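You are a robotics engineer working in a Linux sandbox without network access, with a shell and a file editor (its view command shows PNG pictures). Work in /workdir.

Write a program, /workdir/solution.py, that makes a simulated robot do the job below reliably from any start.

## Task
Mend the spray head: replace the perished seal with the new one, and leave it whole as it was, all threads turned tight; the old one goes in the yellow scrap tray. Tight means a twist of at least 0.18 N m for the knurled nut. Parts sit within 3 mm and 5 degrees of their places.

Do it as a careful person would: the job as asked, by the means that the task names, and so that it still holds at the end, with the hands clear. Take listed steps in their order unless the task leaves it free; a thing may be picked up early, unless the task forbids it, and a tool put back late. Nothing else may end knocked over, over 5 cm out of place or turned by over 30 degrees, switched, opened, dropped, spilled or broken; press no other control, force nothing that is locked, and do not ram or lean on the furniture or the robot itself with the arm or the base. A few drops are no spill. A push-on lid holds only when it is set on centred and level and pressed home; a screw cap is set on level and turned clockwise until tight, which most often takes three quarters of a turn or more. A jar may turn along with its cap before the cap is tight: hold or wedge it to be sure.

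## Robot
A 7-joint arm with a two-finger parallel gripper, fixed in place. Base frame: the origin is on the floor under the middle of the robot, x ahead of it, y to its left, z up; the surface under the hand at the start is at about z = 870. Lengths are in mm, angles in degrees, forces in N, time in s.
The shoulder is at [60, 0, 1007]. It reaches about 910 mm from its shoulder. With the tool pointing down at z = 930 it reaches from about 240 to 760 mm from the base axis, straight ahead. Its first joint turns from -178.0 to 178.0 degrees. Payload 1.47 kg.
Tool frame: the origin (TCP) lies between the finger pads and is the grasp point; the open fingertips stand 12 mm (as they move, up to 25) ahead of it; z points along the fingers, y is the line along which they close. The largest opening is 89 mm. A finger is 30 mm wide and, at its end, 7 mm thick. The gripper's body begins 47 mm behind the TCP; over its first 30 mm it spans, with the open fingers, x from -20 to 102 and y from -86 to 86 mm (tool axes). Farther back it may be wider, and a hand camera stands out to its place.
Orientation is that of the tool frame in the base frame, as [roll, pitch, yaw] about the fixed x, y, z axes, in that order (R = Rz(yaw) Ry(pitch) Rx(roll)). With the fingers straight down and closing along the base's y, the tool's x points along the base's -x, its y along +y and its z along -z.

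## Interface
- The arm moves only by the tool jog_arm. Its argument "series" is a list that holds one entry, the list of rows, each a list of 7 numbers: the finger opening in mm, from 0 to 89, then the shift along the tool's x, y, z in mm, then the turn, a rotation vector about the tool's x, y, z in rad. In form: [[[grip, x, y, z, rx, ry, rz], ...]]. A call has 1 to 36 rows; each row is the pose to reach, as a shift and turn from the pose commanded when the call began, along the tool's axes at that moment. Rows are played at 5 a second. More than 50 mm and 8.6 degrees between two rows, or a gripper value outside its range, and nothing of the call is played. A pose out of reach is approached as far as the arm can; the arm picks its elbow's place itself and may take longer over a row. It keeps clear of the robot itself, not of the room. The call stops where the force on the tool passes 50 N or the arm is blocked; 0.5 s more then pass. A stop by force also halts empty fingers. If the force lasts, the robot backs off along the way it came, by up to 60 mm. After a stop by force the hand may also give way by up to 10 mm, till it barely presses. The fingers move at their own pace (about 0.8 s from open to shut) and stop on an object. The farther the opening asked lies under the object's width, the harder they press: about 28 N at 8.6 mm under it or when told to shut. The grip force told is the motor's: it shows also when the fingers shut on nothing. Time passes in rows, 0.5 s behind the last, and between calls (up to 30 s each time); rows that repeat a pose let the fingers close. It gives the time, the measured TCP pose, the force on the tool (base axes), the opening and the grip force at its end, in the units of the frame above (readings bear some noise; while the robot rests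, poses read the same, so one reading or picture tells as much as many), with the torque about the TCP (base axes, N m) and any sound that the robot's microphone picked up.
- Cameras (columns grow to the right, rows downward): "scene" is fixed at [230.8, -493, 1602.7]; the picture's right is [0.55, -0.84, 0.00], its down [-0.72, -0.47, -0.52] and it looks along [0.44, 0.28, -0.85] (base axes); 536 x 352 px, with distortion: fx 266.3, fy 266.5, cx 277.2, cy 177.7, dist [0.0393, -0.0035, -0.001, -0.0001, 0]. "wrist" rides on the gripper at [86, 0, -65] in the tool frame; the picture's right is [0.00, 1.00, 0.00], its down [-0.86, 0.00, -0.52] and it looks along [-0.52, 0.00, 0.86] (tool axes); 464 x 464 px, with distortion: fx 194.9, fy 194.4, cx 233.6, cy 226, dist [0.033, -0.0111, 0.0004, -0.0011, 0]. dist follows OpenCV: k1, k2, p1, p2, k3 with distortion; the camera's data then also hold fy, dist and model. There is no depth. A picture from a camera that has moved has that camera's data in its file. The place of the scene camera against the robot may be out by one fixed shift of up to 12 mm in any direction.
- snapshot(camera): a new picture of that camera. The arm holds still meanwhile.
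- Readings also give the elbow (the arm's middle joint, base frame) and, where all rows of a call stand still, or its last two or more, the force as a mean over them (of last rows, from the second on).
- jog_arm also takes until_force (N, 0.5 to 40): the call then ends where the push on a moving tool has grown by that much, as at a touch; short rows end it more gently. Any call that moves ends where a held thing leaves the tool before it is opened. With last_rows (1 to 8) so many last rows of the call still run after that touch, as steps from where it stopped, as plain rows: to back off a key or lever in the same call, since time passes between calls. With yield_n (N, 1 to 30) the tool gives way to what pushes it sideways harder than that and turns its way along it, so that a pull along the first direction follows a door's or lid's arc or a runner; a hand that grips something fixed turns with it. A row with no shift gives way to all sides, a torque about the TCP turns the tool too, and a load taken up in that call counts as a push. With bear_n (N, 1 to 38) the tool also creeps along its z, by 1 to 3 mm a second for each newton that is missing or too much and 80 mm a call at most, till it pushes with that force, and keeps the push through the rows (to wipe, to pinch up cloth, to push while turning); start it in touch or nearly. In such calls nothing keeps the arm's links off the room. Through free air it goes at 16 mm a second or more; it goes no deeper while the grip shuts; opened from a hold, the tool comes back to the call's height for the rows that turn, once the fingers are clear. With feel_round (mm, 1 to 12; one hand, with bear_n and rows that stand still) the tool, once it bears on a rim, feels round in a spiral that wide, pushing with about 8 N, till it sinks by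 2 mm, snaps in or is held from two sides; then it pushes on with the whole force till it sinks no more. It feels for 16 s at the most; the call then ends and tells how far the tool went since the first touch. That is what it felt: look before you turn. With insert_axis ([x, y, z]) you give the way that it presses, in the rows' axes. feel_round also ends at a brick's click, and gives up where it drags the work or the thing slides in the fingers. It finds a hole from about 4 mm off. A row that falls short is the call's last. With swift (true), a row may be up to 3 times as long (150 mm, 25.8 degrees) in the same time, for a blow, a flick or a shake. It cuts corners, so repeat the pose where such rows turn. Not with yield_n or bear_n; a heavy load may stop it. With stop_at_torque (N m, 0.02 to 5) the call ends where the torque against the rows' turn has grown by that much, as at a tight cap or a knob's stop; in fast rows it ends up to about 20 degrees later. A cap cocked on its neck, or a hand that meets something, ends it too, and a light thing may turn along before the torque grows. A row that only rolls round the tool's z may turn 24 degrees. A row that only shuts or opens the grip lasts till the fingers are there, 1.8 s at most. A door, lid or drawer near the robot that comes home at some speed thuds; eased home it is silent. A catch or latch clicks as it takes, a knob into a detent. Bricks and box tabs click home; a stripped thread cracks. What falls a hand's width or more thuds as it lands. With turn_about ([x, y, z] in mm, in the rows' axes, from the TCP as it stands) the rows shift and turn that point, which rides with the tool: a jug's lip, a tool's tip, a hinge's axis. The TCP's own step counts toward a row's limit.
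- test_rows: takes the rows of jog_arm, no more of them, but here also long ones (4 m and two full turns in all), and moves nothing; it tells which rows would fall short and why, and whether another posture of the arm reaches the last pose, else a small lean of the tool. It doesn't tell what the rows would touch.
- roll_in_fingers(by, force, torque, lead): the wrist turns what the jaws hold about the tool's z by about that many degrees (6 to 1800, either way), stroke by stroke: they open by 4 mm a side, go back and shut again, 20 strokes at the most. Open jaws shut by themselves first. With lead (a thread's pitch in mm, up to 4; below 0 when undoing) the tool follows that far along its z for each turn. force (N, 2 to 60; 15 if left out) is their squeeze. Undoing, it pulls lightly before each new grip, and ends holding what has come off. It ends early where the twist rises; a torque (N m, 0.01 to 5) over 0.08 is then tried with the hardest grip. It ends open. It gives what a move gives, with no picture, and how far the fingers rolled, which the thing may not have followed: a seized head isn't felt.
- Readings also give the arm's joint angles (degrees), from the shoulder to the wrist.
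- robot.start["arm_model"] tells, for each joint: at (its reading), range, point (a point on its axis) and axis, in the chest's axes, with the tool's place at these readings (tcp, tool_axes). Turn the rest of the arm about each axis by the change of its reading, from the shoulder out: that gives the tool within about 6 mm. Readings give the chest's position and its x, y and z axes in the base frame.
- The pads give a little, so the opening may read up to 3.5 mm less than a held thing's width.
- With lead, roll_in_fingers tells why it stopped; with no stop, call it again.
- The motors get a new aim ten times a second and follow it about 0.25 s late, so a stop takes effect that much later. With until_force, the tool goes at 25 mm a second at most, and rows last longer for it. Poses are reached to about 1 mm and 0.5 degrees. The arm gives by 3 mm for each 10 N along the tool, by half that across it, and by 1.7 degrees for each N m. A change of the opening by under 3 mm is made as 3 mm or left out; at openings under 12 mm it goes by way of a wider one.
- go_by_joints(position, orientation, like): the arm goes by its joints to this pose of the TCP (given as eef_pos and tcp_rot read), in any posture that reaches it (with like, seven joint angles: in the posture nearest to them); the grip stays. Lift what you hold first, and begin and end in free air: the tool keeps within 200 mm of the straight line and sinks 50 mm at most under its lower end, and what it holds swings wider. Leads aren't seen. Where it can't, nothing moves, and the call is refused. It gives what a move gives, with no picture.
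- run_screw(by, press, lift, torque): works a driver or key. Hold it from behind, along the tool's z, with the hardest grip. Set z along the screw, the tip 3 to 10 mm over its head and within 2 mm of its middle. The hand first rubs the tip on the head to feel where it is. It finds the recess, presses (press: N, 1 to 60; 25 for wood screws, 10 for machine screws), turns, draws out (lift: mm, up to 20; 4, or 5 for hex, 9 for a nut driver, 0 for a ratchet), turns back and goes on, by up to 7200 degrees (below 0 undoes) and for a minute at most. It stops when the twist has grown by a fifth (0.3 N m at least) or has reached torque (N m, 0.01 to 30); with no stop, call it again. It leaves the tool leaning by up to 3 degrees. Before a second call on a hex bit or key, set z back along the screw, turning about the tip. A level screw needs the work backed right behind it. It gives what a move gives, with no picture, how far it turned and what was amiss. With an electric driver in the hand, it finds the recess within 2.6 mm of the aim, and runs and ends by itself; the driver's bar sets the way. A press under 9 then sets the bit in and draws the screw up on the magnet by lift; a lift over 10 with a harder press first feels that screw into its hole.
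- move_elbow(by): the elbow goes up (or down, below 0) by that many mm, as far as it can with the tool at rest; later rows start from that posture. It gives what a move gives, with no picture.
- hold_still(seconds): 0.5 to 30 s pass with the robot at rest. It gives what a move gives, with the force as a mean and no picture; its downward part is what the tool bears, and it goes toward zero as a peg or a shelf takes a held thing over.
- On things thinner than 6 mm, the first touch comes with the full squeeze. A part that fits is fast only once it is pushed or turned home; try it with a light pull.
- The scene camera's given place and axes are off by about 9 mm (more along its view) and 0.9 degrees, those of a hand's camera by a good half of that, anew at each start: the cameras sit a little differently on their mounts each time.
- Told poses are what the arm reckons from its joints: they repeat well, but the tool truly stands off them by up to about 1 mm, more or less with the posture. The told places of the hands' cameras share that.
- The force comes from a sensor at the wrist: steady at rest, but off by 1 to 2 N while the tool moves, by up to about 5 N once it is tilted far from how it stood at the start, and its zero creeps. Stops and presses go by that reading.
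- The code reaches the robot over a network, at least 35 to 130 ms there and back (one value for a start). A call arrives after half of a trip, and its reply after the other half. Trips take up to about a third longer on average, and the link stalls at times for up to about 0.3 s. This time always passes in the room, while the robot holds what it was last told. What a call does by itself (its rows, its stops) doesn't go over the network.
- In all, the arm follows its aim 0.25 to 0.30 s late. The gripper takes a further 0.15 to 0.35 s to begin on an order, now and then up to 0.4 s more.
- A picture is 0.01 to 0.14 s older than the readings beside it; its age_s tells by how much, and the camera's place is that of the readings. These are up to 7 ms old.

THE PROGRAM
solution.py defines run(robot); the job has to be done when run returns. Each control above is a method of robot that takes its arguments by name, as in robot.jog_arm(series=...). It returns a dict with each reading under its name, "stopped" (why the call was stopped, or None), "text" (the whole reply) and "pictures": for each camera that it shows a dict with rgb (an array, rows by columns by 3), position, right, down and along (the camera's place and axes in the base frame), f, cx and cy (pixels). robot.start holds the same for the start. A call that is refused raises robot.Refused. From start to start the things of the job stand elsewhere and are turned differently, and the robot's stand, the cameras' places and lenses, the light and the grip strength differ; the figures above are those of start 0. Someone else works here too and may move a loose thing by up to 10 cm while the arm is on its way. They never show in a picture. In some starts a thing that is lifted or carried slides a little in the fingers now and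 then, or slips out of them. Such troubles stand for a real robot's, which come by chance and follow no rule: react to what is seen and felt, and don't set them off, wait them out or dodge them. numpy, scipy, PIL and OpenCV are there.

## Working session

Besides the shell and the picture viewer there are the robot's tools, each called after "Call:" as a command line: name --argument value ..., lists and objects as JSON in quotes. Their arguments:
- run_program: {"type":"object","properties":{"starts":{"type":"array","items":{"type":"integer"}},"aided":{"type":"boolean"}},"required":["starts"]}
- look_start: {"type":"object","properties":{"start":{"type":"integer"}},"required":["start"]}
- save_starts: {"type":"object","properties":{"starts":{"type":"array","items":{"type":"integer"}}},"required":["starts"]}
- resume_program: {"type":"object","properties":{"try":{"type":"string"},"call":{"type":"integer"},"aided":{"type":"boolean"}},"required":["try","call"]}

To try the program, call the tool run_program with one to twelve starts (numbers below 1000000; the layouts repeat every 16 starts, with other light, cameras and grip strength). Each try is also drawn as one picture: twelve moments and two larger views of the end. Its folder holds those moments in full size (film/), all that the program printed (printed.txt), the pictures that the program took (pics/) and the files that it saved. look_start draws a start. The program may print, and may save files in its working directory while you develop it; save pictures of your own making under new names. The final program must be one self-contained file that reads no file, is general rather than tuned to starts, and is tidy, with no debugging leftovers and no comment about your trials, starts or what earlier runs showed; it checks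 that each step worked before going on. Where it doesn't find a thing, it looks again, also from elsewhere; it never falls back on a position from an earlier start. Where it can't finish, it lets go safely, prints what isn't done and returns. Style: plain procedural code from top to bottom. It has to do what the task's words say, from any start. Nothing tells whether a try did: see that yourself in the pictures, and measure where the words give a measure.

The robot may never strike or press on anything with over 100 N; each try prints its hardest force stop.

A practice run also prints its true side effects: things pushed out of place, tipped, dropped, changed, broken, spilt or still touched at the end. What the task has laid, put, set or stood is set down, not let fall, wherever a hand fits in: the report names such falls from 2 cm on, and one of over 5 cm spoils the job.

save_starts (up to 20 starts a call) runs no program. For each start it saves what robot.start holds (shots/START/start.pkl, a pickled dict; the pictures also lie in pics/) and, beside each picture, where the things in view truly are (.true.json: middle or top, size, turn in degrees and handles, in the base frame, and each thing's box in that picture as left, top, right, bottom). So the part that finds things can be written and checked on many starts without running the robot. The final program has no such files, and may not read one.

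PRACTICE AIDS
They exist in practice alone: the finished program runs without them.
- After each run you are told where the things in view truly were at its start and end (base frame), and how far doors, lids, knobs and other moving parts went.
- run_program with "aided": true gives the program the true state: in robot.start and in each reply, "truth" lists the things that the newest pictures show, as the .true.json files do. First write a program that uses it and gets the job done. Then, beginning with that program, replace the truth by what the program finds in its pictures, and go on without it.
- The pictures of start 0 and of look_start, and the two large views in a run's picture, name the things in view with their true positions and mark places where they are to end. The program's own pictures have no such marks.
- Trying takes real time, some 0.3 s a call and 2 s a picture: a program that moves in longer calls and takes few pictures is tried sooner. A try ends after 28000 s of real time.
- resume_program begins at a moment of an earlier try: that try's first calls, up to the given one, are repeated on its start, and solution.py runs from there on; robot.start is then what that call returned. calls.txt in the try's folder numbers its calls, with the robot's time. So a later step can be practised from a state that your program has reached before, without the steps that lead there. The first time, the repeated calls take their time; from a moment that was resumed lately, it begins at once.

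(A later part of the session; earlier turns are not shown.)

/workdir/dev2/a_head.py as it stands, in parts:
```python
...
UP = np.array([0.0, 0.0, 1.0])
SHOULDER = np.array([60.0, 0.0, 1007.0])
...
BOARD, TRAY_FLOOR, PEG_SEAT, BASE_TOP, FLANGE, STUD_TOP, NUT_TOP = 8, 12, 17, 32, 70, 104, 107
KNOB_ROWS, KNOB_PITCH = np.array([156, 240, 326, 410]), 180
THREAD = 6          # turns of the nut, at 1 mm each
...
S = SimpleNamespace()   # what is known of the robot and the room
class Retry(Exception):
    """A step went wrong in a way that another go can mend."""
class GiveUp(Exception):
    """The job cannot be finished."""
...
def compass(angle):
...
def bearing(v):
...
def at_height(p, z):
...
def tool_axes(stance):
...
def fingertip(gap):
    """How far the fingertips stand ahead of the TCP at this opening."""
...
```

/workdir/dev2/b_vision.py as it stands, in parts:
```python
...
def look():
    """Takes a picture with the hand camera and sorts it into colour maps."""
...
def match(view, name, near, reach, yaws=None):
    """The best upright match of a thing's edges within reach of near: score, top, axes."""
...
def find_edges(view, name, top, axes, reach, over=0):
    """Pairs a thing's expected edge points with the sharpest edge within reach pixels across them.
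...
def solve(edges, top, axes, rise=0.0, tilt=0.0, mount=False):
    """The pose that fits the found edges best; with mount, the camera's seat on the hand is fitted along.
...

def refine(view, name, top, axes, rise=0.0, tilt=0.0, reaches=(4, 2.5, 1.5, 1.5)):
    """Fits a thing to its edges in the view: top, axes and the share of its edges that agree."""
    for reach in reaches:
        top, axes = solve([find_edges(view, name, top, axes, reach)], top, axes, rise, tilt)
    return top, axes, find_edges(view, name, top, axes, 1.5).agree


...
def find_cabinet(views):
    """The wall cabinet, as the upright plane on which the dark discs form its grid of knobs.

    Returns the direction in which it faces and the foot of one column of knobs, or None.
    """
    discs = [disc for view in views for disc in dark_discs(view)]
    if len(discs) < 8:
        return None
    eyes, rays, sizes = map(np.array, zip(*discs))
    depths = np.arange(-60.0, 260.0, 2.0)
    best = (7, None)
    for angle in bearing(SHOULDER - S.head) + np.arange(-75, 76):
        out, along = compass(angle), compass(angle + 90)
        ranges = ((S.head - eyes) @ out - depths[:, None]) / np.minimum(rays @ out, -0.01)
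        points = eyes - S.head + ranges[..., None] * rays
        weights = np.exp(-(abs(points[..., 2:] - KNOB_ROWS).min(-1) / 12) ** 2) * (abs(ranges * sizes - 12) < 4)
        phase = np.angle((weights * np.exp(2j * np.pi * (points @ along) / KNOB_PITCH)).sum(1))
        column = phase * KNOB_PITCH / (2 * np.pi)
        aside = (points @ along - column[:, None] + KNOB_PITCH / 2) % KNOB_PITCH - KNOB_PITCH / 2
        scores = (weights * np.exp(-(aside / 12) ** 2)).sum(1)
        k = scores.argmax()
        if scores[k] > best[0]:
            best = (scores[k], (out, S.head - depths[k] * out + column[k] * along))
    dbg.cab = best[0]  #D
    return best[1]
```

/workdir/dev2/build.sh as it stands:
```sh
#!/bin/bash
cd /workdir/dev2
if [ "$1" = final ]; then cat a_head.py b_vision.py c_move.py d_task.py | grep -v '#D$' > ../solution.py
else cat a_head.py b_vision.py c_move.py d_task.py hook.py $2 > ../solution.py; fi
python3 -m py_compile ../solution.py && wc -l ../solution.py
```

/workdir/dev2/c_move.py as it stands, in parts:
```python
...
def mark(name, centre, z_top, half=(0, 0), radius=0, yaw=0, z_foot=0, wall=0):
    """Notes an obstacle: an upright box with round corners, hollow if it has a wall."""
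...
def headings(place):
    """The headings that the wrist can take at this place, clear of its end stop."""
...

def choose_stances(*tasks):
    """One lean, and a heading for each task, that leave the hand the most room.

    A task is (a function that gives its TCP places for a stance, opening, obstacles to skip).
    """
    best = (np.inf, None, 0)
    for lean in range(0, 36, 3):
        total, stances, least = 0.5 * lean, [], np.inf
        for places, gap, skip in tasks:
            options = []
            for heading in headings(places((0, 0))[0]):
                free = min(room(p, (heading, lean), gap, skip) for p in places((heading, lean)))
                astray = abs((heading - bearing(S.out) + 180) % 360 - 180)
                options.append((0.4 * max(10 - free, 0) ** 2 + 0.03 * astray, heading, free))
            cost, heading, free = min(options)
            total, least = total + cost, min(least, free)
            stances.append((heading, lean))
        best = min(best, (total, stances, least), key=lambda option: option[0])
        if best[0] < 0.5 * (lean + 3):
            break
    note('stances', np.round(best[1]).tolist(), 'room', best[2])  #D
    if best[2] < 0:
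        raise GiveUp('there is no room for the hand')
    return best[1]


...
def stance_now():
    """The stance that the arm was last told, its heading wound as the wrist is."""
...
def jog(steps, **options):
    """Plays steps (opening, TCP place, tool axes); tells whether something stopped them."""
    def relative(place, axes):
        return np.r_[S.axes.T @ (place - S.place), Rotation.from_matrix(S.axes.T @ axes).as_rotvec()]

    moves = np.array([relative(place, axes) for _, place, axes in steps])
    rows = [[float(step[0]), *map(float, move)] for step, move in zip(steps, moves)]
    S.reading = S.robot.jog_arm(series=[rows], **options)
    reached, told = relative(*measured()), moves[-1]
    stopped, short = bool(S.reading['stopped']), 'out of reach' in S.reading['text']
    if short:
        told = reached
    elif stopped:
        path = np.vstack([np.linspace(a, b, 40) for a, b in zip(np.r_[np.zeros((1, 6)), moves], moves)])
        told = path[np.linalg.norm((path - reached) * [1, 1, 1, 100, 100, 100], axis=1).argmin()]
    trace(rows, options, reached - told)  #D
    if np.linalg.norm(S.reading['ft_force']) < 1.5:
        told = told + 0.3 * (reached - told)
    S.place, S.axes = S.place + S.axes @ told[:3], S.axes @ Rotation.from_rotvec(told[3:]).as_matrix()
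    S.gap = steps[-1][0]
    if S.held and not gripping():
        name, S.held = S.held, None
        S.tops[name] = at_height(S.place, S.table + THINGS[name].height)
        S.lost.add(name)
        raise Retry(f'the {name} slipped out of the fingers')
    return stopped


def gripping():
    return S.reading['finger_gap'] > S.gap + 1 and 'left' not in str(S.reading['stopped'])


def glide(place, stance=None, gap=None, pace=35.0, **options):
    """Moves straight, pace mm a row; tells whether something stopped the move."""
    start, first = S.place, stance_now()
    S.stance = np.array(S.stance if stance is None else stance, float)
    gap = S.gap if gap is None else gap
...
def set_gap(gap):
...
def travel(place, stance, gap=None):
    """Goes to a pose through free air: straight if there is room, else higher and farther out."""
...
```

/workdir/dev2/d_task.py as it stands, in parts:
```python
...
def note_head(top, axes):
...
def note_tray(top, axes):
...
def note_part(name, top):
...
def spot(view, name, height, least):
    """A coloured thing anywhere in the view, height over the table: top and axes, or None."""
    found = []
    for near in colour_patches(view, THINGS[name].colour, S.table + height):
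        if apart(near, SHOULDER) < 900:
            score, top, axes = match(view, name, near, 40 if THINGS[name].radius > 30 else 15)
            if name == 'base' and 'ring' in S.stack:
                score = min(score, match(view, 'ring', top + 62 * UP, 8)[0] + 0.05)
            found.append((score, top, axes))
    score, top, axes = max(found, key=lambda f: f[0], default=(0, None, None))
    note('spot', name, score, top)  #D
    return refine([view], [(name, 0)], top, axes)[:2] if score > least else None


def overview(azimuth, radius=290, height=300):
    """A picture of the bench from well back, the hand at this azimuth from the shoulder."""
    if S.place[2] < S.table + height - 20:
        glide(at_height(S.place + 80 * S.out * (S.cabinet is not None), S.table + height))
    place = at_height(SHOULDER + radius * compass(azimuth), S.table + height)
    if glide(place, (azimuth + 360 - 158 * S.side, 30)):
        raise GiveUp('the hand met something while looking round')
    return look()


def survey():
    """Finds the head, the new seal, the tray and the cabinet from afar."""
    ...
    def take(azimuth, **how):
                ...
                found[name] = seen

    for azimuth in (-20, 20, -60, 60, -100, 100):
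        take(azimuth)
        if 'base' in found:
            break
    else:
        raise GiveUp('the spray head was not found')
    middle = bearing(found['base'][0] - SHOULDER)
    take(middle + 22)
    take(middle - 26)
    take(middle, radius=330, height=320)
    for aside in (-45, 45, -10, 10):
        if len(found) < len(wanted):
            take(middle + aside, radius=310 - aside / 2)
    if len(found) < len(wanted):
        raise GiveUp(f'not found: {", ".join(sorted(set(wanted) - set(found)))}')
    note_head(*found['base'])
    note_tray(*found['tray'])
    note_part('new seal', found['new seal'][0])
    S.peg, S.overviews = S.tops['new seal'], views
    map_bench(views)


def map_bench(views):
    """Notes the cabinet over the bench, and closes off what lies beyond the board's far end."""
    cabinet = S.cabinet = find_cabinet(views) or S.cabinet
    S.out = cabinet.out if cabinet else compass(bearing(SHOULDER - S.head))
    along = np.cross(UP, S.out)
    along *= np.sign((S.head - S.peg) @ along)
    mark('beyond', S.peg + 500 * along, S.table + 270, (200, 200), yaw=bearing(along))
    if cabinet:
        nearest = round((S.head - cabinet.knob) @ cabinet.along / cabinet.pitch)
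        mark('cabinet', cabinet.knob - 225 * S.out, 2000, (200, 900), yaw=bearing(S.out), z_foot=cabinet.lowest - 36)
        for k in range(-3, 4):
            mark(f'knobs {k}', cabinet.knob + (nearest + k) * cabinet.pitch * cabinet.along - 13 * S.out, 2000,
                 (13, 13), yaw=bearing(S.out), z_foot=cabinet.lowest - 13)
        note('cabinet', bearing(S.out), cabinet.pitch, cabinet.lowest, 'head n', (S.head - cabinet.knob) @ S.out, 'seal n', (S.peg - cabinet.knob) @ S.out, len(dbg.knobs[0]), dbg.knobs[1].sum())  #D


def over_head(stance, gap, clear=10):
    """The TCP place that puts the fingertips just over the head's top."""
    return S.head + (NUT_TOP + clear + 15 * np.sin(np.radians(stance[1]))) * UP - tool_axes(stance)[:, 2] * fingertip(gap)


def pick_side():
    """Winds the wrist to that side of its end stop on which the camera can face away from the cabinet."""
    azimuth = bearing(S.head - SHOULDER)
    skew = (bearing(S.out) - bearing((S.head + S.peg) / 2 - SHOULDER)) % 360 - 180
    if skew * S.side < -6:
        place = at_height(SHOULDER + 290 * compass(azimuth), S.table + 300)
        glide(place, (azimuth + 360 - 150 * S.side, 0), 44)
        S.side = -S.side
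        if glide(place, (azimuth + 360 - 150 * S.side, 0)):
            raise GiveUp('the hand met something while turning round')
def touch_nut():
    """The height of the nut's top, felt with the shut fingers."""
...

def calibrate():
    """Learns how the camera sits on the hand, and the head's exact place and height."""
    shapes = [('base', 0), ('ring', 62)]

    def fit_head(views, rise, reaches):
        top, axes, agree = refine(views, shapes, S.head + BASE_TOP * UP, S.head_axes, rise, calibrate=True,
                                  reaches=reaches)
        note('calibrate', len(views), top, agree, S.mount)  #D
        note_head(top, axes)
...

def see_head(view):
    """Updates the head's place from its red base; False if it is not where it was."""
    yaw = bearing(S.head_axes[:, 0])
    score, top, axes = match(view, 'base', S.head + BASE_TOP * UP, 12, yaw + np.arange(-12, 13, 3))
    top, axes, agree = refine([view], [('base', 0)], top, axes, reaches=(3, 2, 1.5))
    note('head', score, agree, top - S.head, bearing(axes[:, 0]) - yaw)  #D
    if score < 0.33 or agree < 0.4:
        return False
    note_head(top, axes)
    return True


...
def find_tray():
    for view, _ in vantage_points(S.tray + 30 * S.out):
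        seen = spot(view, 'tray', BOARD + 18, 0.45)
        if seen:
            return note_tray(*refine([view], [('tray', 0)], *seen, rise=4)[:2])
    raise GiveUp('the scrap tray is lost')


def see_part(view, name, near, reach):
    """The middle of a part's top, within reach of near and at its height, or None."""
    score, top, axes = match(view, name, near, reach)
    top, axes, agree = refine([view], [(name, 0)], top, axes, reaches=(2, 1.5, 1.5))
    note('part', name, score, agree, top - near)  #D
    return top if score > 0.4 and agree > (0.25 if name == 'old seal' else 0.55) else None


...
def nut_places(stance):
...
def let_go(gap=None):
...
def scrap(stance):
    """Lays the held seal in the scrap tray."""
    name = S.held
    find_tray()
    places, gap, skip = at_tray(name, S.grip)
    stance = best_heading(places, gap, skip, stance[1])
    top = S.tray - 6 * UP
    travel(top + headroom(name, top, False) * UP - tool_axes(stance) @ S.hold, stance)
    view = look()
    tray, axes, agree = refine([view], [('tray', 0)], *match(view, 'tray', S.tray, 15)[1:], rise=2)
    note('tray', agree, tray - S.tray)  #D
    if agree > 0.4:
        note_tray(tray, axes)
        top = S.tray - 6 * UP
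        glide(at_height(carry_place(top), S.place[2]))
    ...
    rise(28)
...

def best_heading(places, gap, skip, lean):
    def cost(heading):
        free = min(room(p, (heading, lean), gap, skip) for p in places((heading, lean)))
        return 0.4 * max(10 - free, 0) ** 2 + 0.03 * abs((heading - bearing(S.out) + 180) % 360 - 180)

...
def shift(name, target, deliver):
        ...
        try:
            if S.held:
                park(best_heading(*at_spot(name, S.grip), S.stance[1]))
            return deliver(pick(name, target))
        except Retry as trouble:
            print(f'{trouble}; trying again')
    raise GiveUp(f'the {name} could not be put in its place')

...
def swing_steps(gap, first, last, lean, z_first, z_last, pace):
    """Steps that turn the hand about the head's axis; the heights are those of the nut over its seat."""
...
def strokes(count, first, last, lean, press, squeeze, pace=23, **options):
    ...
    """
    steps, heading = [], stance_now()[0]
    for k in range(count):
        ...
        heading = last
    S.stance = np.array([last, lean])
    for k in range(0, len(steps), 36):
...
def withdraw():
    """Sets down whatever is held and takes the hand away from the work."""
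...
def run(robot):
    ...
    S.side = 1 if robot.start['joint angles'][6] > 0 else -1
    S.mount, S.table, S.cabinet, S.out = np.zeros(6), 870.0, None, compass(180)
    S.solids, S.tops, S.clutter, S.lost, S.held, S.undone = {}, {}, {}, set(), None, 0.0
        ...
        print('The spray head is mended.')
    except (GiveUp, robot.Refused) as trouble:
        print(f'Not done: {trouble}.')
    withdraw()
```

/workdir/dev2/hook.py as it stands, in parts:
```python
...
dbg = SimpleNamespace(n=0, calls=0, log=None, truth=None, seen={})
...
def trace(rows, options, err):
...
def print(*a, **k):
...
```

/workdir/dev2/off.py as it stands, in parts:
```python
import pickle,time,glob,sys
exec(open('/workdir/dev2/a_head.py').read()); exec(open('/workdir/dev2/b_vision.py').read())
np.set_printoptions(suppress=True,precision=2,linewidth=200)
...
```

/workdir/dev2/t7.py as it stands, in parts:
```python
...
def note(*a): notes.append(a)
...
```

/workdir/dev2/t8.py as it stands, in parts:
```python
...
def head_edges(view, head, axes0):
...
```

```bash
cd /workdir; python3 - <<'E'
p='dev2/b_vision.py'; s=open(p).read()
s=s.replace("best = (7, None)","best = (12, None)")
open(p,'w').write(s)

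p='dev2/c_move.py'; s=open(p).read()
s=s.replace("""        raise Retry(f'the {name} slipped out of the fingers')
    return stopped
""","""        raise Retry(f'the {name} slipped out of the fingers')
    if short:
        lift_elbow()
        raise Retry('the arm fell short')
    return stopped


def lift_elbow():
    \"\"\"With the elbow on top, the joints stay clear of their end stops.\"\"\"
    S.reading = S.robot.move_elbow(by=200)
    trace([[S.gap]], {}, np.zeros(6))  #D
""")
open(p,'w').write(s)

p='dev2/d_task.py'; s=open(p).read()
def rep(a,b,n=1):
    global s
    assert s.count(a)>=1,a
    s=s.replace(a,b)
rep("""    return refine([view], [(name, 0)], top, axes)[:2] if score > least else None
""","""    if score < least:
        return None
    if name == 'base':
        crosswise = match(view, name, top, 20, [bearing(axes[:, 1])])[1:]
        top, axes = max((top, axes), crosswise, key=lambda pose: refine(view, name, *pose, rise=12)[2])
    return refine(view, name, top, axes)[:2]
""")
a=s.index("    middle = bearing(found['base'][0] - SHOULDER)"); b=s.index("def over_head")
s=s[:a]+'''    note_head(*found['base'])
    middle = bearing(S.head - SHOULDER)
    lift_elbow()
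    take(middle + 22)
    take(middle - 26)
    take(middle, radius=330, height=320)
    for aside in (-45, 45, -10, 10):
        if len(found) < len(wanted) or not find_cabinet(views):
            take(middle + aside, radius=310 - aside / 2)
    if len(found) < len(wanted):
        raise GiveUp(f'not found: {", ".join(sorted(set(wanted) - set(found)))}')
    note_head(*found['base'])
    note_tray(*found['tray'])
    note_part('new seal', found['new seal'][0])
    S.peg, S.overviews = S.tops['new seal'], views
    map_bench(views)


def map_bench(views):
    """Notes the cabinet over the bench, and closes off what lies beyond the board's far end."""
    cabinet = find_cabinet(views)
    if cabinet:
        S.out, knob = cabinet
        yaw, lowest = bearing(S.out), S.table + KNOB_ROWS[0]
        mark('cabinet', knob - 224 * S.out, 2000, (200, 900), yaw=yaw, z_foot=lowest - 36)
        for k in range(-3, 4):
            mark(f'knobs {k}', knob + k * KNOB_PITCH * compass(yaw + 90) - 12 * S.out, 2000, (14, 14), yaw=yaw,
                 z_foot=lowest - 13)
        note('cabinet', yaw, dbg.cab, 'head n', (S.head - knob) @ S.out, 'seal n', (S.peg - knob) @ S.out)  #D
    elif 'cabinet' not in S.solids:
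        S.out = compass(bearing(SHOULDER - S.head))
    along = np.cross(UP, S.out)
    along *= np.sign((S.head - S.peg) @ along)
    mark('beyond', S.peg + 500 * along, S.table + 270, (200, 200), yaw=bearing(along))


'''+s[b:]
rep("glide(at_height(S.place + 80 * S.out * (S.cabinet is not None), S.table + height))","glide(at_height(S.place + 80 * S.out * ('cabinet' in S.solids), S.table + height))")
rep("S.mount, S.table, S.cabinet, S.out = np.zeros(6), 870.0, None, compass(180)","S.mount, S.table, S.out = np.zeros(6), 870.0, compass(180)")
a=s.index("def calibrate"); b=s.index("def see_head")
s=s[:a]+'''def head_edges():
    """Looks at the head: the edges of its base and of its ring, each fitted on its own."""
    view = look()
    yaws = bearing(S.head_axes[:, 0]) + np.arange(-6, 7, 3)
    top, axes = match(view, 'base', S.head + BASE_TOP * UP, 20, yaws)[1:]
    top, axes, _ = refine(view, 'base', top, axes, rise=12, reaches=(5, 3, 2, 1.5))
    ring = refine(view, 'ring', match(view, 'ring', top + RING_OVER_BASE * UP, 8)[1], axes, rise=3)[0]
    edges = [find_edges(view, 'base', top, axes, 1.5),
             find_edges(view, 'ring', ring - RING_OVER_BASE * UP, axes, 1.5, RING_OVER_BASE)]
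    note('head_edges', top, [round(e.agree, 2) for e in edges])  #D
    if min(e.agree for e in edges) < 0.4:
        raise Retry('the spray head has moved')
    return edges


def calibrate():
    """Learns how the camera sits on the hand, and the head's exact place and height."""
    def fit_head(rise):
        top, axes = solve(edges, S.head + BASE_TOP * UP, S.head_axes, rise, mount=True)
        agree = [find_edges(e.view, 'ring', top, axes, 1.5, RING_OVER_BASE).agree for e in edges]
        note('calibrate', top, np.array(agree[::2]), S.mount)  #D
        if min(agree) < 0.4:
            S.mount = np.zeros(6)
            raise Retry('the spray head has moved')
        note_head(top, axes)

    facing_out = sorted(headings(S.head), key=astray)
    travel(S.head + 130 * S.out + 170 * UP, (facing_out[0], 30), 60)
    lift_elbow()
    view = look()
    seen = spot(view, 'base', BASE_TOP, 0.38)
    if not seen:
        survey()
        raise Retry('the spray head has moved')
    note_head(*seen)
    edges = head_edges(view)
    fan = sorted(h for h in facing_out if astray(h) < 90)
    for heading in np.linspace(fan[0], fan[-1], 3)[::S.side]:
        travel(S.head + 45 * S.out + 25 * compass(heading) + 150 * UP, (heading, 12), 60)
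        edges += head_edges(look())
    lift_elbow()
    fit_head(3)
    map_bench(S.overviews + [view])
    height = touch_nut()
    if abs(height - S.table - NUT_TOP) > 8:
        raise Retry('the nut is not felt where it is seen')
    S.table = height - NUT_TOP
    note_head(S.head, S.head_axes)
    glide(S.place + 12 * UP, gap=44)
    edges += head_edges(look()) * 2
    fit_head(0)
    map_bench(S.overviews + [view])
    seen = spot(view, 'tray', BOARD + 18, 0.45)
    if seen:
        note_tray(*seen)
    seen = spot(view, 'new seal', PEG_SEAT + 8, 0.42)
    if seen:
        note_part('new seal', seen[0])


'''+s[b:]
rep('''def head_edges():
    """Looks at the head: the edges of its base and of its ring, each fitted on its own."""
    view = look()
''','''def head_edges(view):
    """The edges of the head's base and of its ring in a view, each fitted on its own."""
''')
rep("refine([view], [('base', 0)], top, axes, reaches=(3, 2, 1.5))","refine(view, 'base', top, axes, reaches=(3, 2, 1.5))")
rep("refine([view], [('tray', 0)], *seen, rise=4)","refine(view, 'tray', *seen, rise=4)")
rep("refine([view], [(name, 0)], top, axes,","refine(view, name, top, axes,")
rep("refine([view], [('tray', 0)], *match","refine(view, 'tray', *match")
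rep("top + 62 * UP","top + RING_OVER_BASE * UP")
rep("0.03 * abs((heading - bearing(S.out) + 180) % 360 - 180)","0.03 * astray(heading)")
a=s.index("    steps, heading = [], stance_now()[0]"); b=s.index("    S.stance = np.array([last, lean])")
s=s[:a]+'''    def step(gap, heading, height):
        return gap, nut_places((heading, lean))[0] + height * UP, tool_axes((heading, lean))

    steps, heading = [], stance_now()[0]
    for _ in range(count):
        before, S.undone = S.undone, np.clip(S.undone + (last - first) / 360, 0, THREAD)
        if abs(heading - first) > 1:
            steps += [(34, *(steps[-1][1:] if steps else (S.place, S.axes))), step(34, heading, before)]
            steps += swing_steps(34, heading, first, lean, before, before, 23)
        steps += [step(34, first, before), step(squeeze, first, before), step(squeeze, first, before - press)]
        steps += swing_steps(squeeze, first, last, lean, before - press, S.undone - press, pace)
        steps.append(steps[-1])
        heading = last
'''+s[b:]
rep("""    if S.held:
        glide(at_height(S.place, S.table + fingertip(S.gap)), pace=2, until_force=3)
        let_go()
""","""    if S.held:
        glide(at_height(S.place, S.table + fingertip(S.gap)), pace=2, until_force=3)
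        let_go()
    elif S.gap < 30:
        set_gap(36)
""")
rep("""    except (GiveUp, robot.Refused) as trouble:
        print(f'Not done: {trouble}.')
    withdraw()""","""    except (GiveUp, Retry, robot.Refused) as trouble:
        print(f'Not done: {trouble}.')
    withdraw()""")
open(p,'w').write(s)

p='dev2/c_move.py'; s=open(p).read()
rep("""                astray = abs((heading - bearing(S.out) + 180) % 360 - 180)
                options.append((0.4 * max(10 - free, 0) ** 2 + 0.03 * astray, heading, free))""","""                options.append((0.4 * max(10 - free, 0) ** 2 + 0.03 * astray(heading), heading, free))""")
rep("""def choose_stances""",'''def astray(heading):
    """How far the camera is turned from facing away from the cabinet."""
    return abs((heading - bearing(S.out) + 180) % 360 - 180)


def choose_stances''')
open(p,'w').write(s)
p='dev2/a_head.py'; s=open(p).read()
rep("KNOB_ROWS, KNOB_PITCH","RING_OVER_BASE = 62\nKNOB_ROWS, KNOB_PITCH")
open(p,'w').write(s)
E
cat dev2/t7.py; python3 dev2/t7.py 2>&1 | tail -40
```

```text
import json,pickle,sys,time
exec(open('/workdir/solution.py').read()); dbg.log=open('/dev/null','w'); notes=[]
def note(*a): notes.append(a)
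for s in map(int,sys.argv[1:] or range(16)):
    th={}
    for c in('wrist','scene'):
        for t in json.load(open(f'shots/{s}/pics/000_{c}.true.json'))['things']: th[t['name']]=t
    vars(S).clear(); S.table=870.;S.solids={};S.tops={};S.held=None;S.stack={'old seal','disc','plate','ring','nut'};S.cabinet=None;S.overviews=[];S.clutter={}
    note_head(np.array(th['spray head']['centre'],float),turn([0,0,th['spray head']['yaw']]))
    tr=th['yellow scrap tray']; note_tray(np.array(tr['top'],float)+[0,0,14],turn([0,0,tr['yaw']+90]))
    note_part('new seal',np.array(th['new seal']['centre'],float)+[0,0,4]); S.peg=S.tops['new seal']
    y=np.radians(th['new seal']['yaw']); a=np.array([np.cos(y),np.sin(y),0]); n=np.array([a[1],-a[0],0])
    cab=SimpleNamespace(out=n,along=np.cross(UP,n),pitch=180,lowest=1026,knob=at_height(S.peg+2*a+(-10 if s==0 else -76)*n,0))
    dr=[t for k,t in th.items() if 'drawer' in k]
    if dr: cab.knob=at_height(dr[0]['handles'][0],0)
    find_cabinet=lambda v:cab; dbg.knobs=[[],np.zeros(1)]; map_bench([])
    t0=time.time(); out=[]
    for side in(1,-1):
        S.side=side; lo,hi,le=widest_swing(nut_places,36); o=f'sw {hi-lo:3.0f} l{le}'
        S.stack={'old seal','disc','plate','ring','nut'}
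        for name,tg in(('ring',at_spot),('old seal',at_tray),('new seal',at_head)):
            g=grip_of(name)
            try: st=choose_stances(task_at(name,S.tops[name],g,name in S.stack),tg(name,g))
            except GiveUp: st=notes[-1][1]
            o+=f' | {name[:3]} l{st[0][1]:2.0f} '+' '.join('%4.0f'%((h-bearing(n)+180)%360-180) for h,l in st)+' r%5.1f'%notes[-1][3]
        out.append(o)
    print(f'{s:2d} +',out[0],'\n   -',out[1],round(time.time()-t0,1))
 0 + sw  24 l20 | rin l21   47   56 r  9.6 | old l 0   47  116 r  6.6 | new l33   37   47 r  6.0 
   - sw  44 l10 | rin l 6   -1   -0 r  8.3 | old l 6   -1  -36 r  8.6 | new l33   -3   -1 r  8.2 1.7
 1 + sw 120 l0 | rin l 0   43   50 r 13.6 | old l 0   43   68 r  9.6 | new l 0   47   43 r  9.7 
   - sw 120 l0 | rin l 0   -1   -2 r 32.8 | old l 0   -1  -72 r 10.8 | new l 0   -1   -1 r  7.3 0.4
 2 + sw 120 l0 | rin l 0   16   18 r 38.0 | old l 0   16   72 r 10.7 | new l 0   49   16 r 10.1 
   - sw 112 l0 | rin l 0  -12  -10 r 38.0 | old l 0  -12  -68 r  9.6 | new l 0  -23  -12 r  6.4 0.4
 3 + sw 120 l0 | rin l 0   20   23 r 38.0 | old l 0   20   70 r 10.3 | new l 0   46   20 r 10.2 
   - sw 116 l0 | rin l 0   -8   -5 r 38.0 | old l 0   -8  -70 r 10.1 | new l 0  -46   -8 r  9.9 0.3
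 4 + sw 116 l0 | rin l 0   45   52 r 28.0 | old l 0   45   68 r  9.6 | new l 0   47   45 r  9.7 
   - sw 120 l0 | rin l 0    1   -0 r 38.0 | old l 0    1  -72 r 10.8 | new l 0  -41    1 r  8.3 0.4
 5 + sw 120 l0 | rin l 0    9    7 r 38.0 | old l 0    9   69 r 10.0 | new l 0   49    9 r 10.3 
   - sw 100 l0 | rin l 0  -19  -21 r 38.0 | old l 0  -19  -71 r 10.4 | new l 0  -39  -19 r  8.0 0.4
 6 + sw 120 l0 | rin l 0   37  110 r  9.8 | old l 0   37   71 r 10.5 | new l 0   62   37 r 10.5 
   - sw 120 l0 | rin l 0    1   -2 r 24.3 | old l 0    1  -69 r  9.9 | new l 0 -114    1 r 12.1 0.4
 7 + sw 120 l0 | rin l 0   37   41 r 17.0 | old l 0   37   94 r 10.4 | new l 0   24   37 r 17.8 
   - sw 120 l0 | rin l 0    1    1 r 17.0 | old l 0    1  -46 r 10.0 | new l 0   -4    1 r 17.8 0.3
 8 + sw 100 l0 | rin l 0   46   54 r 20.9 | old l 0   46  113 r  9.9 | new l 0   28   46 r 20.3 
   - sw 120 l0 | rin l 0    2   -2 r 38.0 | old l 0    2  -27 r 10.4 | new l 0   -0    2 r 20.3 0.4
 9 + sw 120 l0 | rin l 0   50   59 r  9.3 | old l 0   50   40 r  8.0 | new l 0   38   50 r 20.5 
   - sw 120 l0 | rin l 0    2   -1 r 34.2 | old l 0    2   -0 r 12.6 | new l 0    2    2 r 19.4 0.4
10 + sw 120 l0 | rin l 0   50   59 r 16.8 | old l 0   50   71 r 10.6 | new l 0   50   50 r  9.8 
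   - sw 120 l0 | rin l 0    2   -1 r 38.0 | old l 0    2  -69 r  9.8 | new l 0    2    2 r  6.6 0.5
11 + sw 120 l0 | rin l 0   21   24 r 38.0 | old l 0   21   72 r 10.7 | new l 0   49   21 r 10.1 
   - sw 120 l0 | rin l 0   -7   -4 r 38.0 | old l 0   -7  -68 r  9.6 | new l 0  -47   -7 r  9.6 0.3
12 + sw 120 l0 | rin l 0   47   55 r 17.5 | old l27   47   30 r  6.7 | new l30   36   47 r  8.9 
   - sw 120 l0 | rin l 0   -1   -1 r 38.0 | old l30   -1   -2 r 11.4 | new l 0   -0   -1 r 13.8 1.2
13 + sw 120 l0 | rin l 0   37   43 r 38.0 | old l 0   37   70 r 10.3 | new l 0   49   37 r 10.3 
   - sw 120 l0 | rin l 0    1   -1 r 38.0 | old l 0    1  -70 r 10.1 | new l 0   -3    1 r  7.1 0.4
14 + sw  76 l0 | rin l 0   57   69 r 16.8 | old l 0   57  155 r 10.7 | new l 0   40   57 r 23.8 
   - sw  84 l0 | rin l 0    1    1 r 32.0 | old l 0    1   -1 r 15.7 | new l 0    0    1 r 20.0 0.4
15 + sw 120 l0 | rin l 0   36   43 r 24.0 | old l 0   36   69 r  9.9 | new l 0   50   36 r  9.8 
   - sw 120 l0 | rin l 0    0   -1 r 36.3 | old l 0    0  -71 r 10.5 | new l 0 -118    0 r 10.3 0.4
```

```bash
cd /workdir; dev2/build.sh dev
```

```text
1314 ../solution.py
```

Call:
run_program --starts '[1,2,7,0]' --aided true

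```text
start 1: the program ran to its end; ended at 538 s after 258 calls; force stops 0; side effects: none; picture: runs/020_start1/film.png
truly, at the start (base frame, mm): spray head middle [614.0, -161.0, 926.0], turned -145.0 degrees; new seal middle [567.0, -267.0, 891.0], turned -135.0 degrees; spray plate middle [614.0, -161.0, 950.0], turned -145.0 degrees; guard ring middle [614.0, -161.0, 955.0], turned -145.0 degrees; knurled nut middle [614.0, -161.0, 968.0], turned -145.0 degrees; yellow scrap tray top [488.0, -297.0, 882.0], turned -135.0 degrees; repair board middle [605.0, -180.0, 882.0], turned -135.0 degrees; scrap tray middle [488.0, -297.0, 887.0], turned -135.0 degrees; steel parts dish middle [318.0, -318.0, 891.0], turned -135.0 degrees
truly, at the end (base frame, mm): spray head middle [615.0, -161.0, 926.0], turned -145.0 degrees; spray plate middle [616.0, -161.0, 950.0], turned -151.0 degrees; guard ring middle [615.0, -161.0, 955.0], turned -151.0 degrees; knurled nut middle [615.0, -161.0, 968.0], turned 33.0 degrees; perished seal middle [488.0, -298.0, 886.0], turned 144.0 degrees; yellow scrap tray top [488.0, -297.0, 882.0], turned -135.0 degrees; repair board middle [605.0, -181.0, 882.0], turned -135.0 degrees; scrap tray middle [488.0, -297.0, 887.0], turned -135.0 degrees; laundry plug fuse drawer middle [820.0, -269.0, 1030.0], slid to -0.0 (shut 0.0, open 135.0); urn lid knob drawer middle [820.0, -269.0, 1115.0], slid to 0.0 (shut 0.0, open 135.0); laundry control knob drawer middle [693.0, -396.0, 1030.0], slid to 0.0 (shut 0.0, open 135.0); urn control knob drawer middle [693.0, -396.0, 1115.0], slid to -0.0 (shut 0.0, open 135.0); peeler control knob drawer middle [820.0, -269.0, 1200.0], slid to 0.0 (shut 0.0, open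 135.0); steel parts dish middle [318.0, -318.0, 891.0], turned -135.0 degrees; sink sealing ring drawer middle [820.0, -269.0, 1285.0], slid to -0.0 (shut 0.0, open 135.0); sink hose tail drawer middle [693.0, -396.0, 1285.0], slid to 0.0 (shut 0.0, open 135.0)
truly, parts that move: urn plug fuse drawer slides from 0 (shut) to 135 (open) mm: 0 at the start, 0 to 0 on the way, 0 at the end; peeler table foot drawer slides from 0 (shut) to 135 (open) mm: 0 at the start, 0 to 0 on the way, 0 at the end; peeler hose tail drawer slides from 0 (shut) to 135 (open) mm: 0 at the start, 0 to 0 on the way, 0 at the end; urn control knob drawer slides from 0 (shut) to 135 (open) mm: -0 at the start, -0 to -0 on the way, -0 at the end; sink hose tail drawer slides from 0 (shut) to 135 (open) mm: 0 at the start, 0 to 0 on the way, 0 at the end; laundry plug fuse drawer slides from 0 (shut) to 135 (open) mm: -0 at the start, -0 to -0 on the way, -0 at the end; laundry control knob drawer slides from 0 (shut) to 135 (open) mm: 0 at the start, 0 to 0 on the way, 0 at the end; urn lid knob drawer slides from 0 (shut) to 135 (open) mm: 0 at the start, 0 to 0 on the way, 0 at the end
the spray head has moved; trying again
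The spray head is mended.
t 537.8 real 1432 cpu 19

start 2: the program ran to its end; ended at 567 s after 299 calls; force stops 0; side effects: none; picture: runs/020_start2/film.png
truly, at the start (base frame, mm): spray head middle [563.0, 16.0, 926.0], turned -91.0 degrees; new seal middle [590.0, -88.0, 891.0], turned -90.0 degrees; spray plate middle [563.0, 16.0, 950.0], turned -91.0 degrees; guard ring middle [563.0, 16.0, 955.0], turned -91.0 degrees; knurled nut middle [563.0, 16.0, 968.0], turned -91.0 degrees; yellow scrap tray top [555.0, -165.0, 882.0], turned -90.0 degrees; steel parts dish middle [450.0, -300.0, 891.0], turned -90.0 degrees; scrap tray middle [555.0, -165.0, 887.0], turned -90.0 degrees; urn plug fuse drawer middle [770.0, -270.0, 1115.0], slid to 0.0 (shut 0.0, open 135.0); peeler hose tail drawer middle [770.0, -90.0, 1200.0], slid to 0.0 (shut 0.0, open 135.0); urn control knob drawer middle [770.0, -90.0, 1115.0], slid to -0.0 (shut 0.0, open 135.0); laundry table foot drawer middle [770.0, -270.0, 1030.0], slid to 0.0 (shut 0.0, open 135.0); urn tap aerator drawer middle [770.0, -450.0, 1115.0], slid to 0.0 (shut 0.0, open 135.0); repair board middle [555.0, 0.0, 882.0], turned -90.0 degrees; laundry control knob drawer middle [770.0, -90.0, 1030.0], slid to 0.0 (shut 0.0, open 135.0)
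truly, at the end (base frame, mm): spray head middle [563.0, 16.0, 926.0], turned -91.0 degrees; spray plate middle [564.0, 16.0, 950.0], turned -96.0 degrees; guard ring middle [564.0, 16.0, 955.0], turned -93.0 degrees; knurled nut middle [563.0, 16.0, 968.0], turned 76.0 degrees; perished seal middle [556.0, -164.0, 886.0], turned -34.0 degrees; yellow scrap tray top [555.0, -165.0, 882.0], turned -90.0 degrees; repair board middle [555.0, 0.0, 882.0], turned -90.0 degrees; scrap tray middle [555.0, -165.0, 887.0], turned -90.0 degrees; laundry plug fuse drawer middle [770.0, 90.0, 1030.0], slid to -0.0 (shut 0.0, open 135.0); urn lid knob drawer middle [770.0, 90.0, 1115.0], slid to 0.0 (shut 0.0, open 135.0); laundry control knob drawer middle [770.0, -90.0, 1030.0], slid to 0.0 (shut 0.0, open 135.0); urn control knob drawer middle [770.0, -90.0, 1115.0], slid to -0.0 (shut 0.0, open 135.0); peeler control knob drawer middle [770.0, 90.0, 1200.0], slid to 0.0 (shut 0.0, open 135.0); steel parts dish middle [450.0, -300.0, 891.0], turned -90.0 degrees; peeler hose tail drawer middle [770.0, -90.0, 1200.0], slid to 0.0 (shut 0.0, open 135.0); sink sealing ring drawer middle [770.0, 90.0, 1285.0], slid to -0.0 (shut 0.0, open 135.0)
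truly, parts that move: urn plug fuse drawer slides from 0 (shut) to 135 (open) mm: 0 at the start, 0 to 0 on the way, 0 at the end; peeler hose tail drawer slides from 0 (shut) to 135 (open) mm: 0 at the start, 0 to 0 on the way, 0 at the end; urn control knob drawer slides from 0 (shut) to 135 (open) mm: -0 at the start, -0 to -0 on the way, -0 at the end; laundry table foot drawer slides from 0 (shut) to 135 (open) mm: 0 at the start, 0 to 0 on the way, 0 at the end; urn tap aerator drawer slides from 0 (shut) to 135 (open) mm: 0 at the start, 0 to 0 on the way, 0 at the end; laundry control knob drawer slides from 0 (shut) to 135 (open) mm: 0 at the start, 0 to 0 on the way, 0 at the end; peeler control knob drawer slides from 0 (shut) to 135 (open) mm: 0 at the start, 0 to 0 on the way, 0 at the end; urn lid knob drawer slides from 0 (shut) to 135 (open) mm: 0 at the start, 0 to 0 on the way, 0 at the end
The spray head is mended.
t 566.7 real 1546 cpu 18

start 7: the program ran to its end; ended at 420 s after 240 calls; force stops 0; side effects: none; picture: runs/020_start7/film.png
truly, at the start (base frame, mm): spray head middle [675.0, -250.0, 926.0], turned -125.0 degrees; new seal middle [602.0, -373.0, 891.0], turned -135.0 degrees; spray plate middle [675.0, -250.0, 950.0], turned -125.0 degrees; guard ring middle [675.0, -250.0, 955.0], turned -125.0 degrees; knurled nut middle [675.0, -250.0, 968.0], turned -125.0 degrees; yellow scrap tray top [521.0, -305.0, 882.0], turned -112.0 degrees; steel parts dish middle [354.0, -424.0, 891.0], turned -135.0 degrees; scrap tray middle [521.0, -305.0, 887.0], turned -112.0 degrees
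truly, at the end (base frame, mm): spray head middle [675.0, -250.0, 926.0], turned -125.0 degrees; spray plate middle [675.0, -250.0, 950.0], turned -124.0 degrees; guard ring middle [675.0, -250.0, 955.0], turned -121.0 degrees; knurled nut middle [675.0, -250.0, 974.0], turned -77.0 degrees; perished seal middle [521.0, -306.0, 886.0], turned -172.0 degrees; yellow scrap tray top [521.0, -305.0, 882.0], turned -112.0 degrees; repair board middle [640.0, -286.0, 882.0], turned -135.0 degrees; scrap tray middle [521.0, -305.0, 887.0], turned -112.0 degrees; laundry plug fuse drawer middle [856.0, -375.0, 1030.0], slid to -0.0 (shut 0.0, open 135.0); urn lid knob drawer middle [856.0, -375.0, 1115.0], slid to 0.0 (shut 0.0, open 135.0); peeler control knob drawer middle [856.0, -375.0, 1200.0], slid to 0.0 (shut 0.0, open 135.0); laundry control knob drawer middle [728.0, -502.0, 1030.0], slid to 0.0 (shut 0.0, open 135.0); urn control knob drawer middle [728.0, -502.0, 1115.0], slid to -0.0 (shut 0.0, open 135.0); peeler hose tail drawer middle [728.0, -502.0, 1200.0], slid to 0.0 (shut 0.0, open 135.0); laundry sealing ring drawer middle [983.0, -248.0, 1030.0], slid to 0.0 (shut 0.0, open 135.0); steel parts dish middle [354.0, -424.0, 891.0], turned -135.0 degrees
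truly, parts that move: laundry plug fuse drawer slides from 0 (shut) to 135 (open) mm: -0 at the start, -0 to -0 on the way, -0 at the end; urn lid knob drawer slides from 0 (shut) to 135 (open) mm: 0 at the start, 0 to 0 on the way, 0 at the end; laundry control knob drawer slides from 0 (shut) to 135 (open) mm: 0 at the start, 0 to 0 on the way, 0 at the end; peeler control knob drawer slides from 0 (shut) to 135 (open) mm: 0 at the start, 0 to 0 on the way, 0 at the end; urn control knob drawer slides from 0 (shut) to 135 (open) mm: -0 at the start, -0 to -0 on the way, -0 at the end; laundry sealing ring drawer slides from 0 (shut) to 135 (open) mm: 0 at the start, 0 to 0 on the way, 0 at the end; peeler hose tail drawer slides from 0 (shut) to 135 (open) mm: 0 at the start, 0 to 0 on the way, 0 at the end; urn sealing ring drawer slides from 0 (shut) to 135 (open) mm: 0 at the start, 0 to 0 on the way, 0 at the end
the fingers met something at the ring; trying again
Not done: row 1 steps farther than a row can; nothing moved.
t 419.8 real 1040 cpu 18

start 0: the program ran to its end; ended at 624 s after 249 calls; force stops 0; side effects: none; picture: runs/020_start0/film.png
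truly, at the start (base frame, mm): spray head middle [678.0, -150.0, 926.0], turned -137.0 degrees; new seal middle [610.0, -247.0, 891.0], turned -137.0 degrees; spray plate middle [678.0, -150.0, 950.0], turned -137.0 degrees; guard ring middle [678.0, -150.0, 955.0], turned -137.0 degrees; knurled nut middle [678.0, -150.0, 968.0], turned -137.0 degrees; yellow scrap tray top [528.0, -180.0, 882.0], turned 89.0 degrees; steel parts dish middle [318.0, -247.0, 891.0], turned -135.0 degrees; scrap tray middle [528.0, -180.0, 887.0], turned 89.0 degrees; peeler hose tail drawer middle [693.0, -325.0, 1200.0], slid to 0.0 (shut 0.0, open 135.0); peeler table foot drawer middle [566.0, -453.0, 1200.0], slid to 0.0 (shut 0.0, open 135.0); sink hose tail drawer middle [693.0, -325.0, 1285.0], slid to 0.0 (shut 0.0, open 135.0); urn control knob drawer middle [693.0, -325.0, 1115.0], slid to -0.0 (shut 0.0, open 135.0); sink table foot drawer middle [566.0, -453.0, 1285.0], slid to 0.0 (shut 0.0, open 135.0); urn plug fuse drawer middle [566.0, -453.0, 1115.0], slid to 0.0 (shut 0.0, open 135.0); laundry control knob drawer middle [693.0, -325.0, 1030.0], slid to 0.0 (shut 0.0, open 135.0); table foot middle [526.0, -470.0, 1029.0], turned 105.0 degrees
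truly, at the end (base frame, mm): spray head middle [679.0, -150.0, 926.0], turned -137.0 degrees; spray plate middle [679.0, -149.0, 950.0], turned -142.0 degrees; guard ring middle [622.0, 9.0, 879.0], turned -122.0 degrees; knurled nut middle [570.0, -39.0, 878.0], turned -59.0 degrees; perished seal middle [534.0, -184.0, 886.0], turned -177.0 degrees; yellow scrap tray top [529.0, -180.0, 882.0], turned 89.0 degrees; spray head leaflet middle [802.0, 307.0, 1003.0], turned -137.0 degrees; scrap tray middle [529.0, -180.0, 887.0], turned 89.0 degrees; repair board middle [651.0, -161.0, 882.0], turned -137.0 degrees; laundry plug fuse drawer middle [820.0, -198.0, 1030.0], slid to -0.0 (shut 0.0, open 135.0); urn lid knob drawer middle [820.0, -198.0, 1115.0], slid to 0.0 (shut 0.0, open 135.0); peeler control knob drawer middle [820.0, -198.0, 1200.0], slid to 0.0 (shut 0.0, open 135.0); laundry sealing ring drawer middle [948.0, -71.0, 1030.0], slid to 0.0 (shut 0.0, open 135.0); urn sealing ring drawer middle [948.0, -71.0, 1115.0], slid to 0.0 (shut 0.0, open 135.0)
truly, parts that move: peeler hose tail drawer slides from 0 (shut) to 135 (open) mm: 0 at the start, 0 to 0 on the way, 0 at the end; peeler table foot drawer slides from 0 (shut) to 135 (open) mm: 0 at the start, 0 to 0 on the way, 0 at the end; sink hose tail drawer slides from 0 (shut) to 135 (open) mm: 0 at the start, 0 to 0 on the way, 0 at the end; urn control knob drawer slides from 0 (shut) to 135 (open) mm: -0 at the start, -0 to -0 on the way, -0 at the end; sink table foot drawer slides from 0 (shut) to 135 (open) mm: 0 at the start, 0 to 0 on the way, 0 at the end; urn plug fuse drawer slides from 0 (shut) to 135 (open) mm: 0 at the start, 0 to 0 on the way, 0 at the end; laundry control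 knob drawer slides from 0 (shut) to 135 (open) mm: 0 at the start, 0 to 0 on the way, 0 at the end; laundry table foot drawer slides from 0 (shut) to 135 (open) mm: 0 at the start, 0 to 0 on the way, 0 at the end
the ring was not caught; trying again
the ring was not caught; trying again
the ring was not caught; trying again
the ring was not caught; trying again
the ring was not caught; trying again
the ring was not caught; trying again
Not done: the ring could not be put in its place.
t 623.9 real 1608 cpu 21
```

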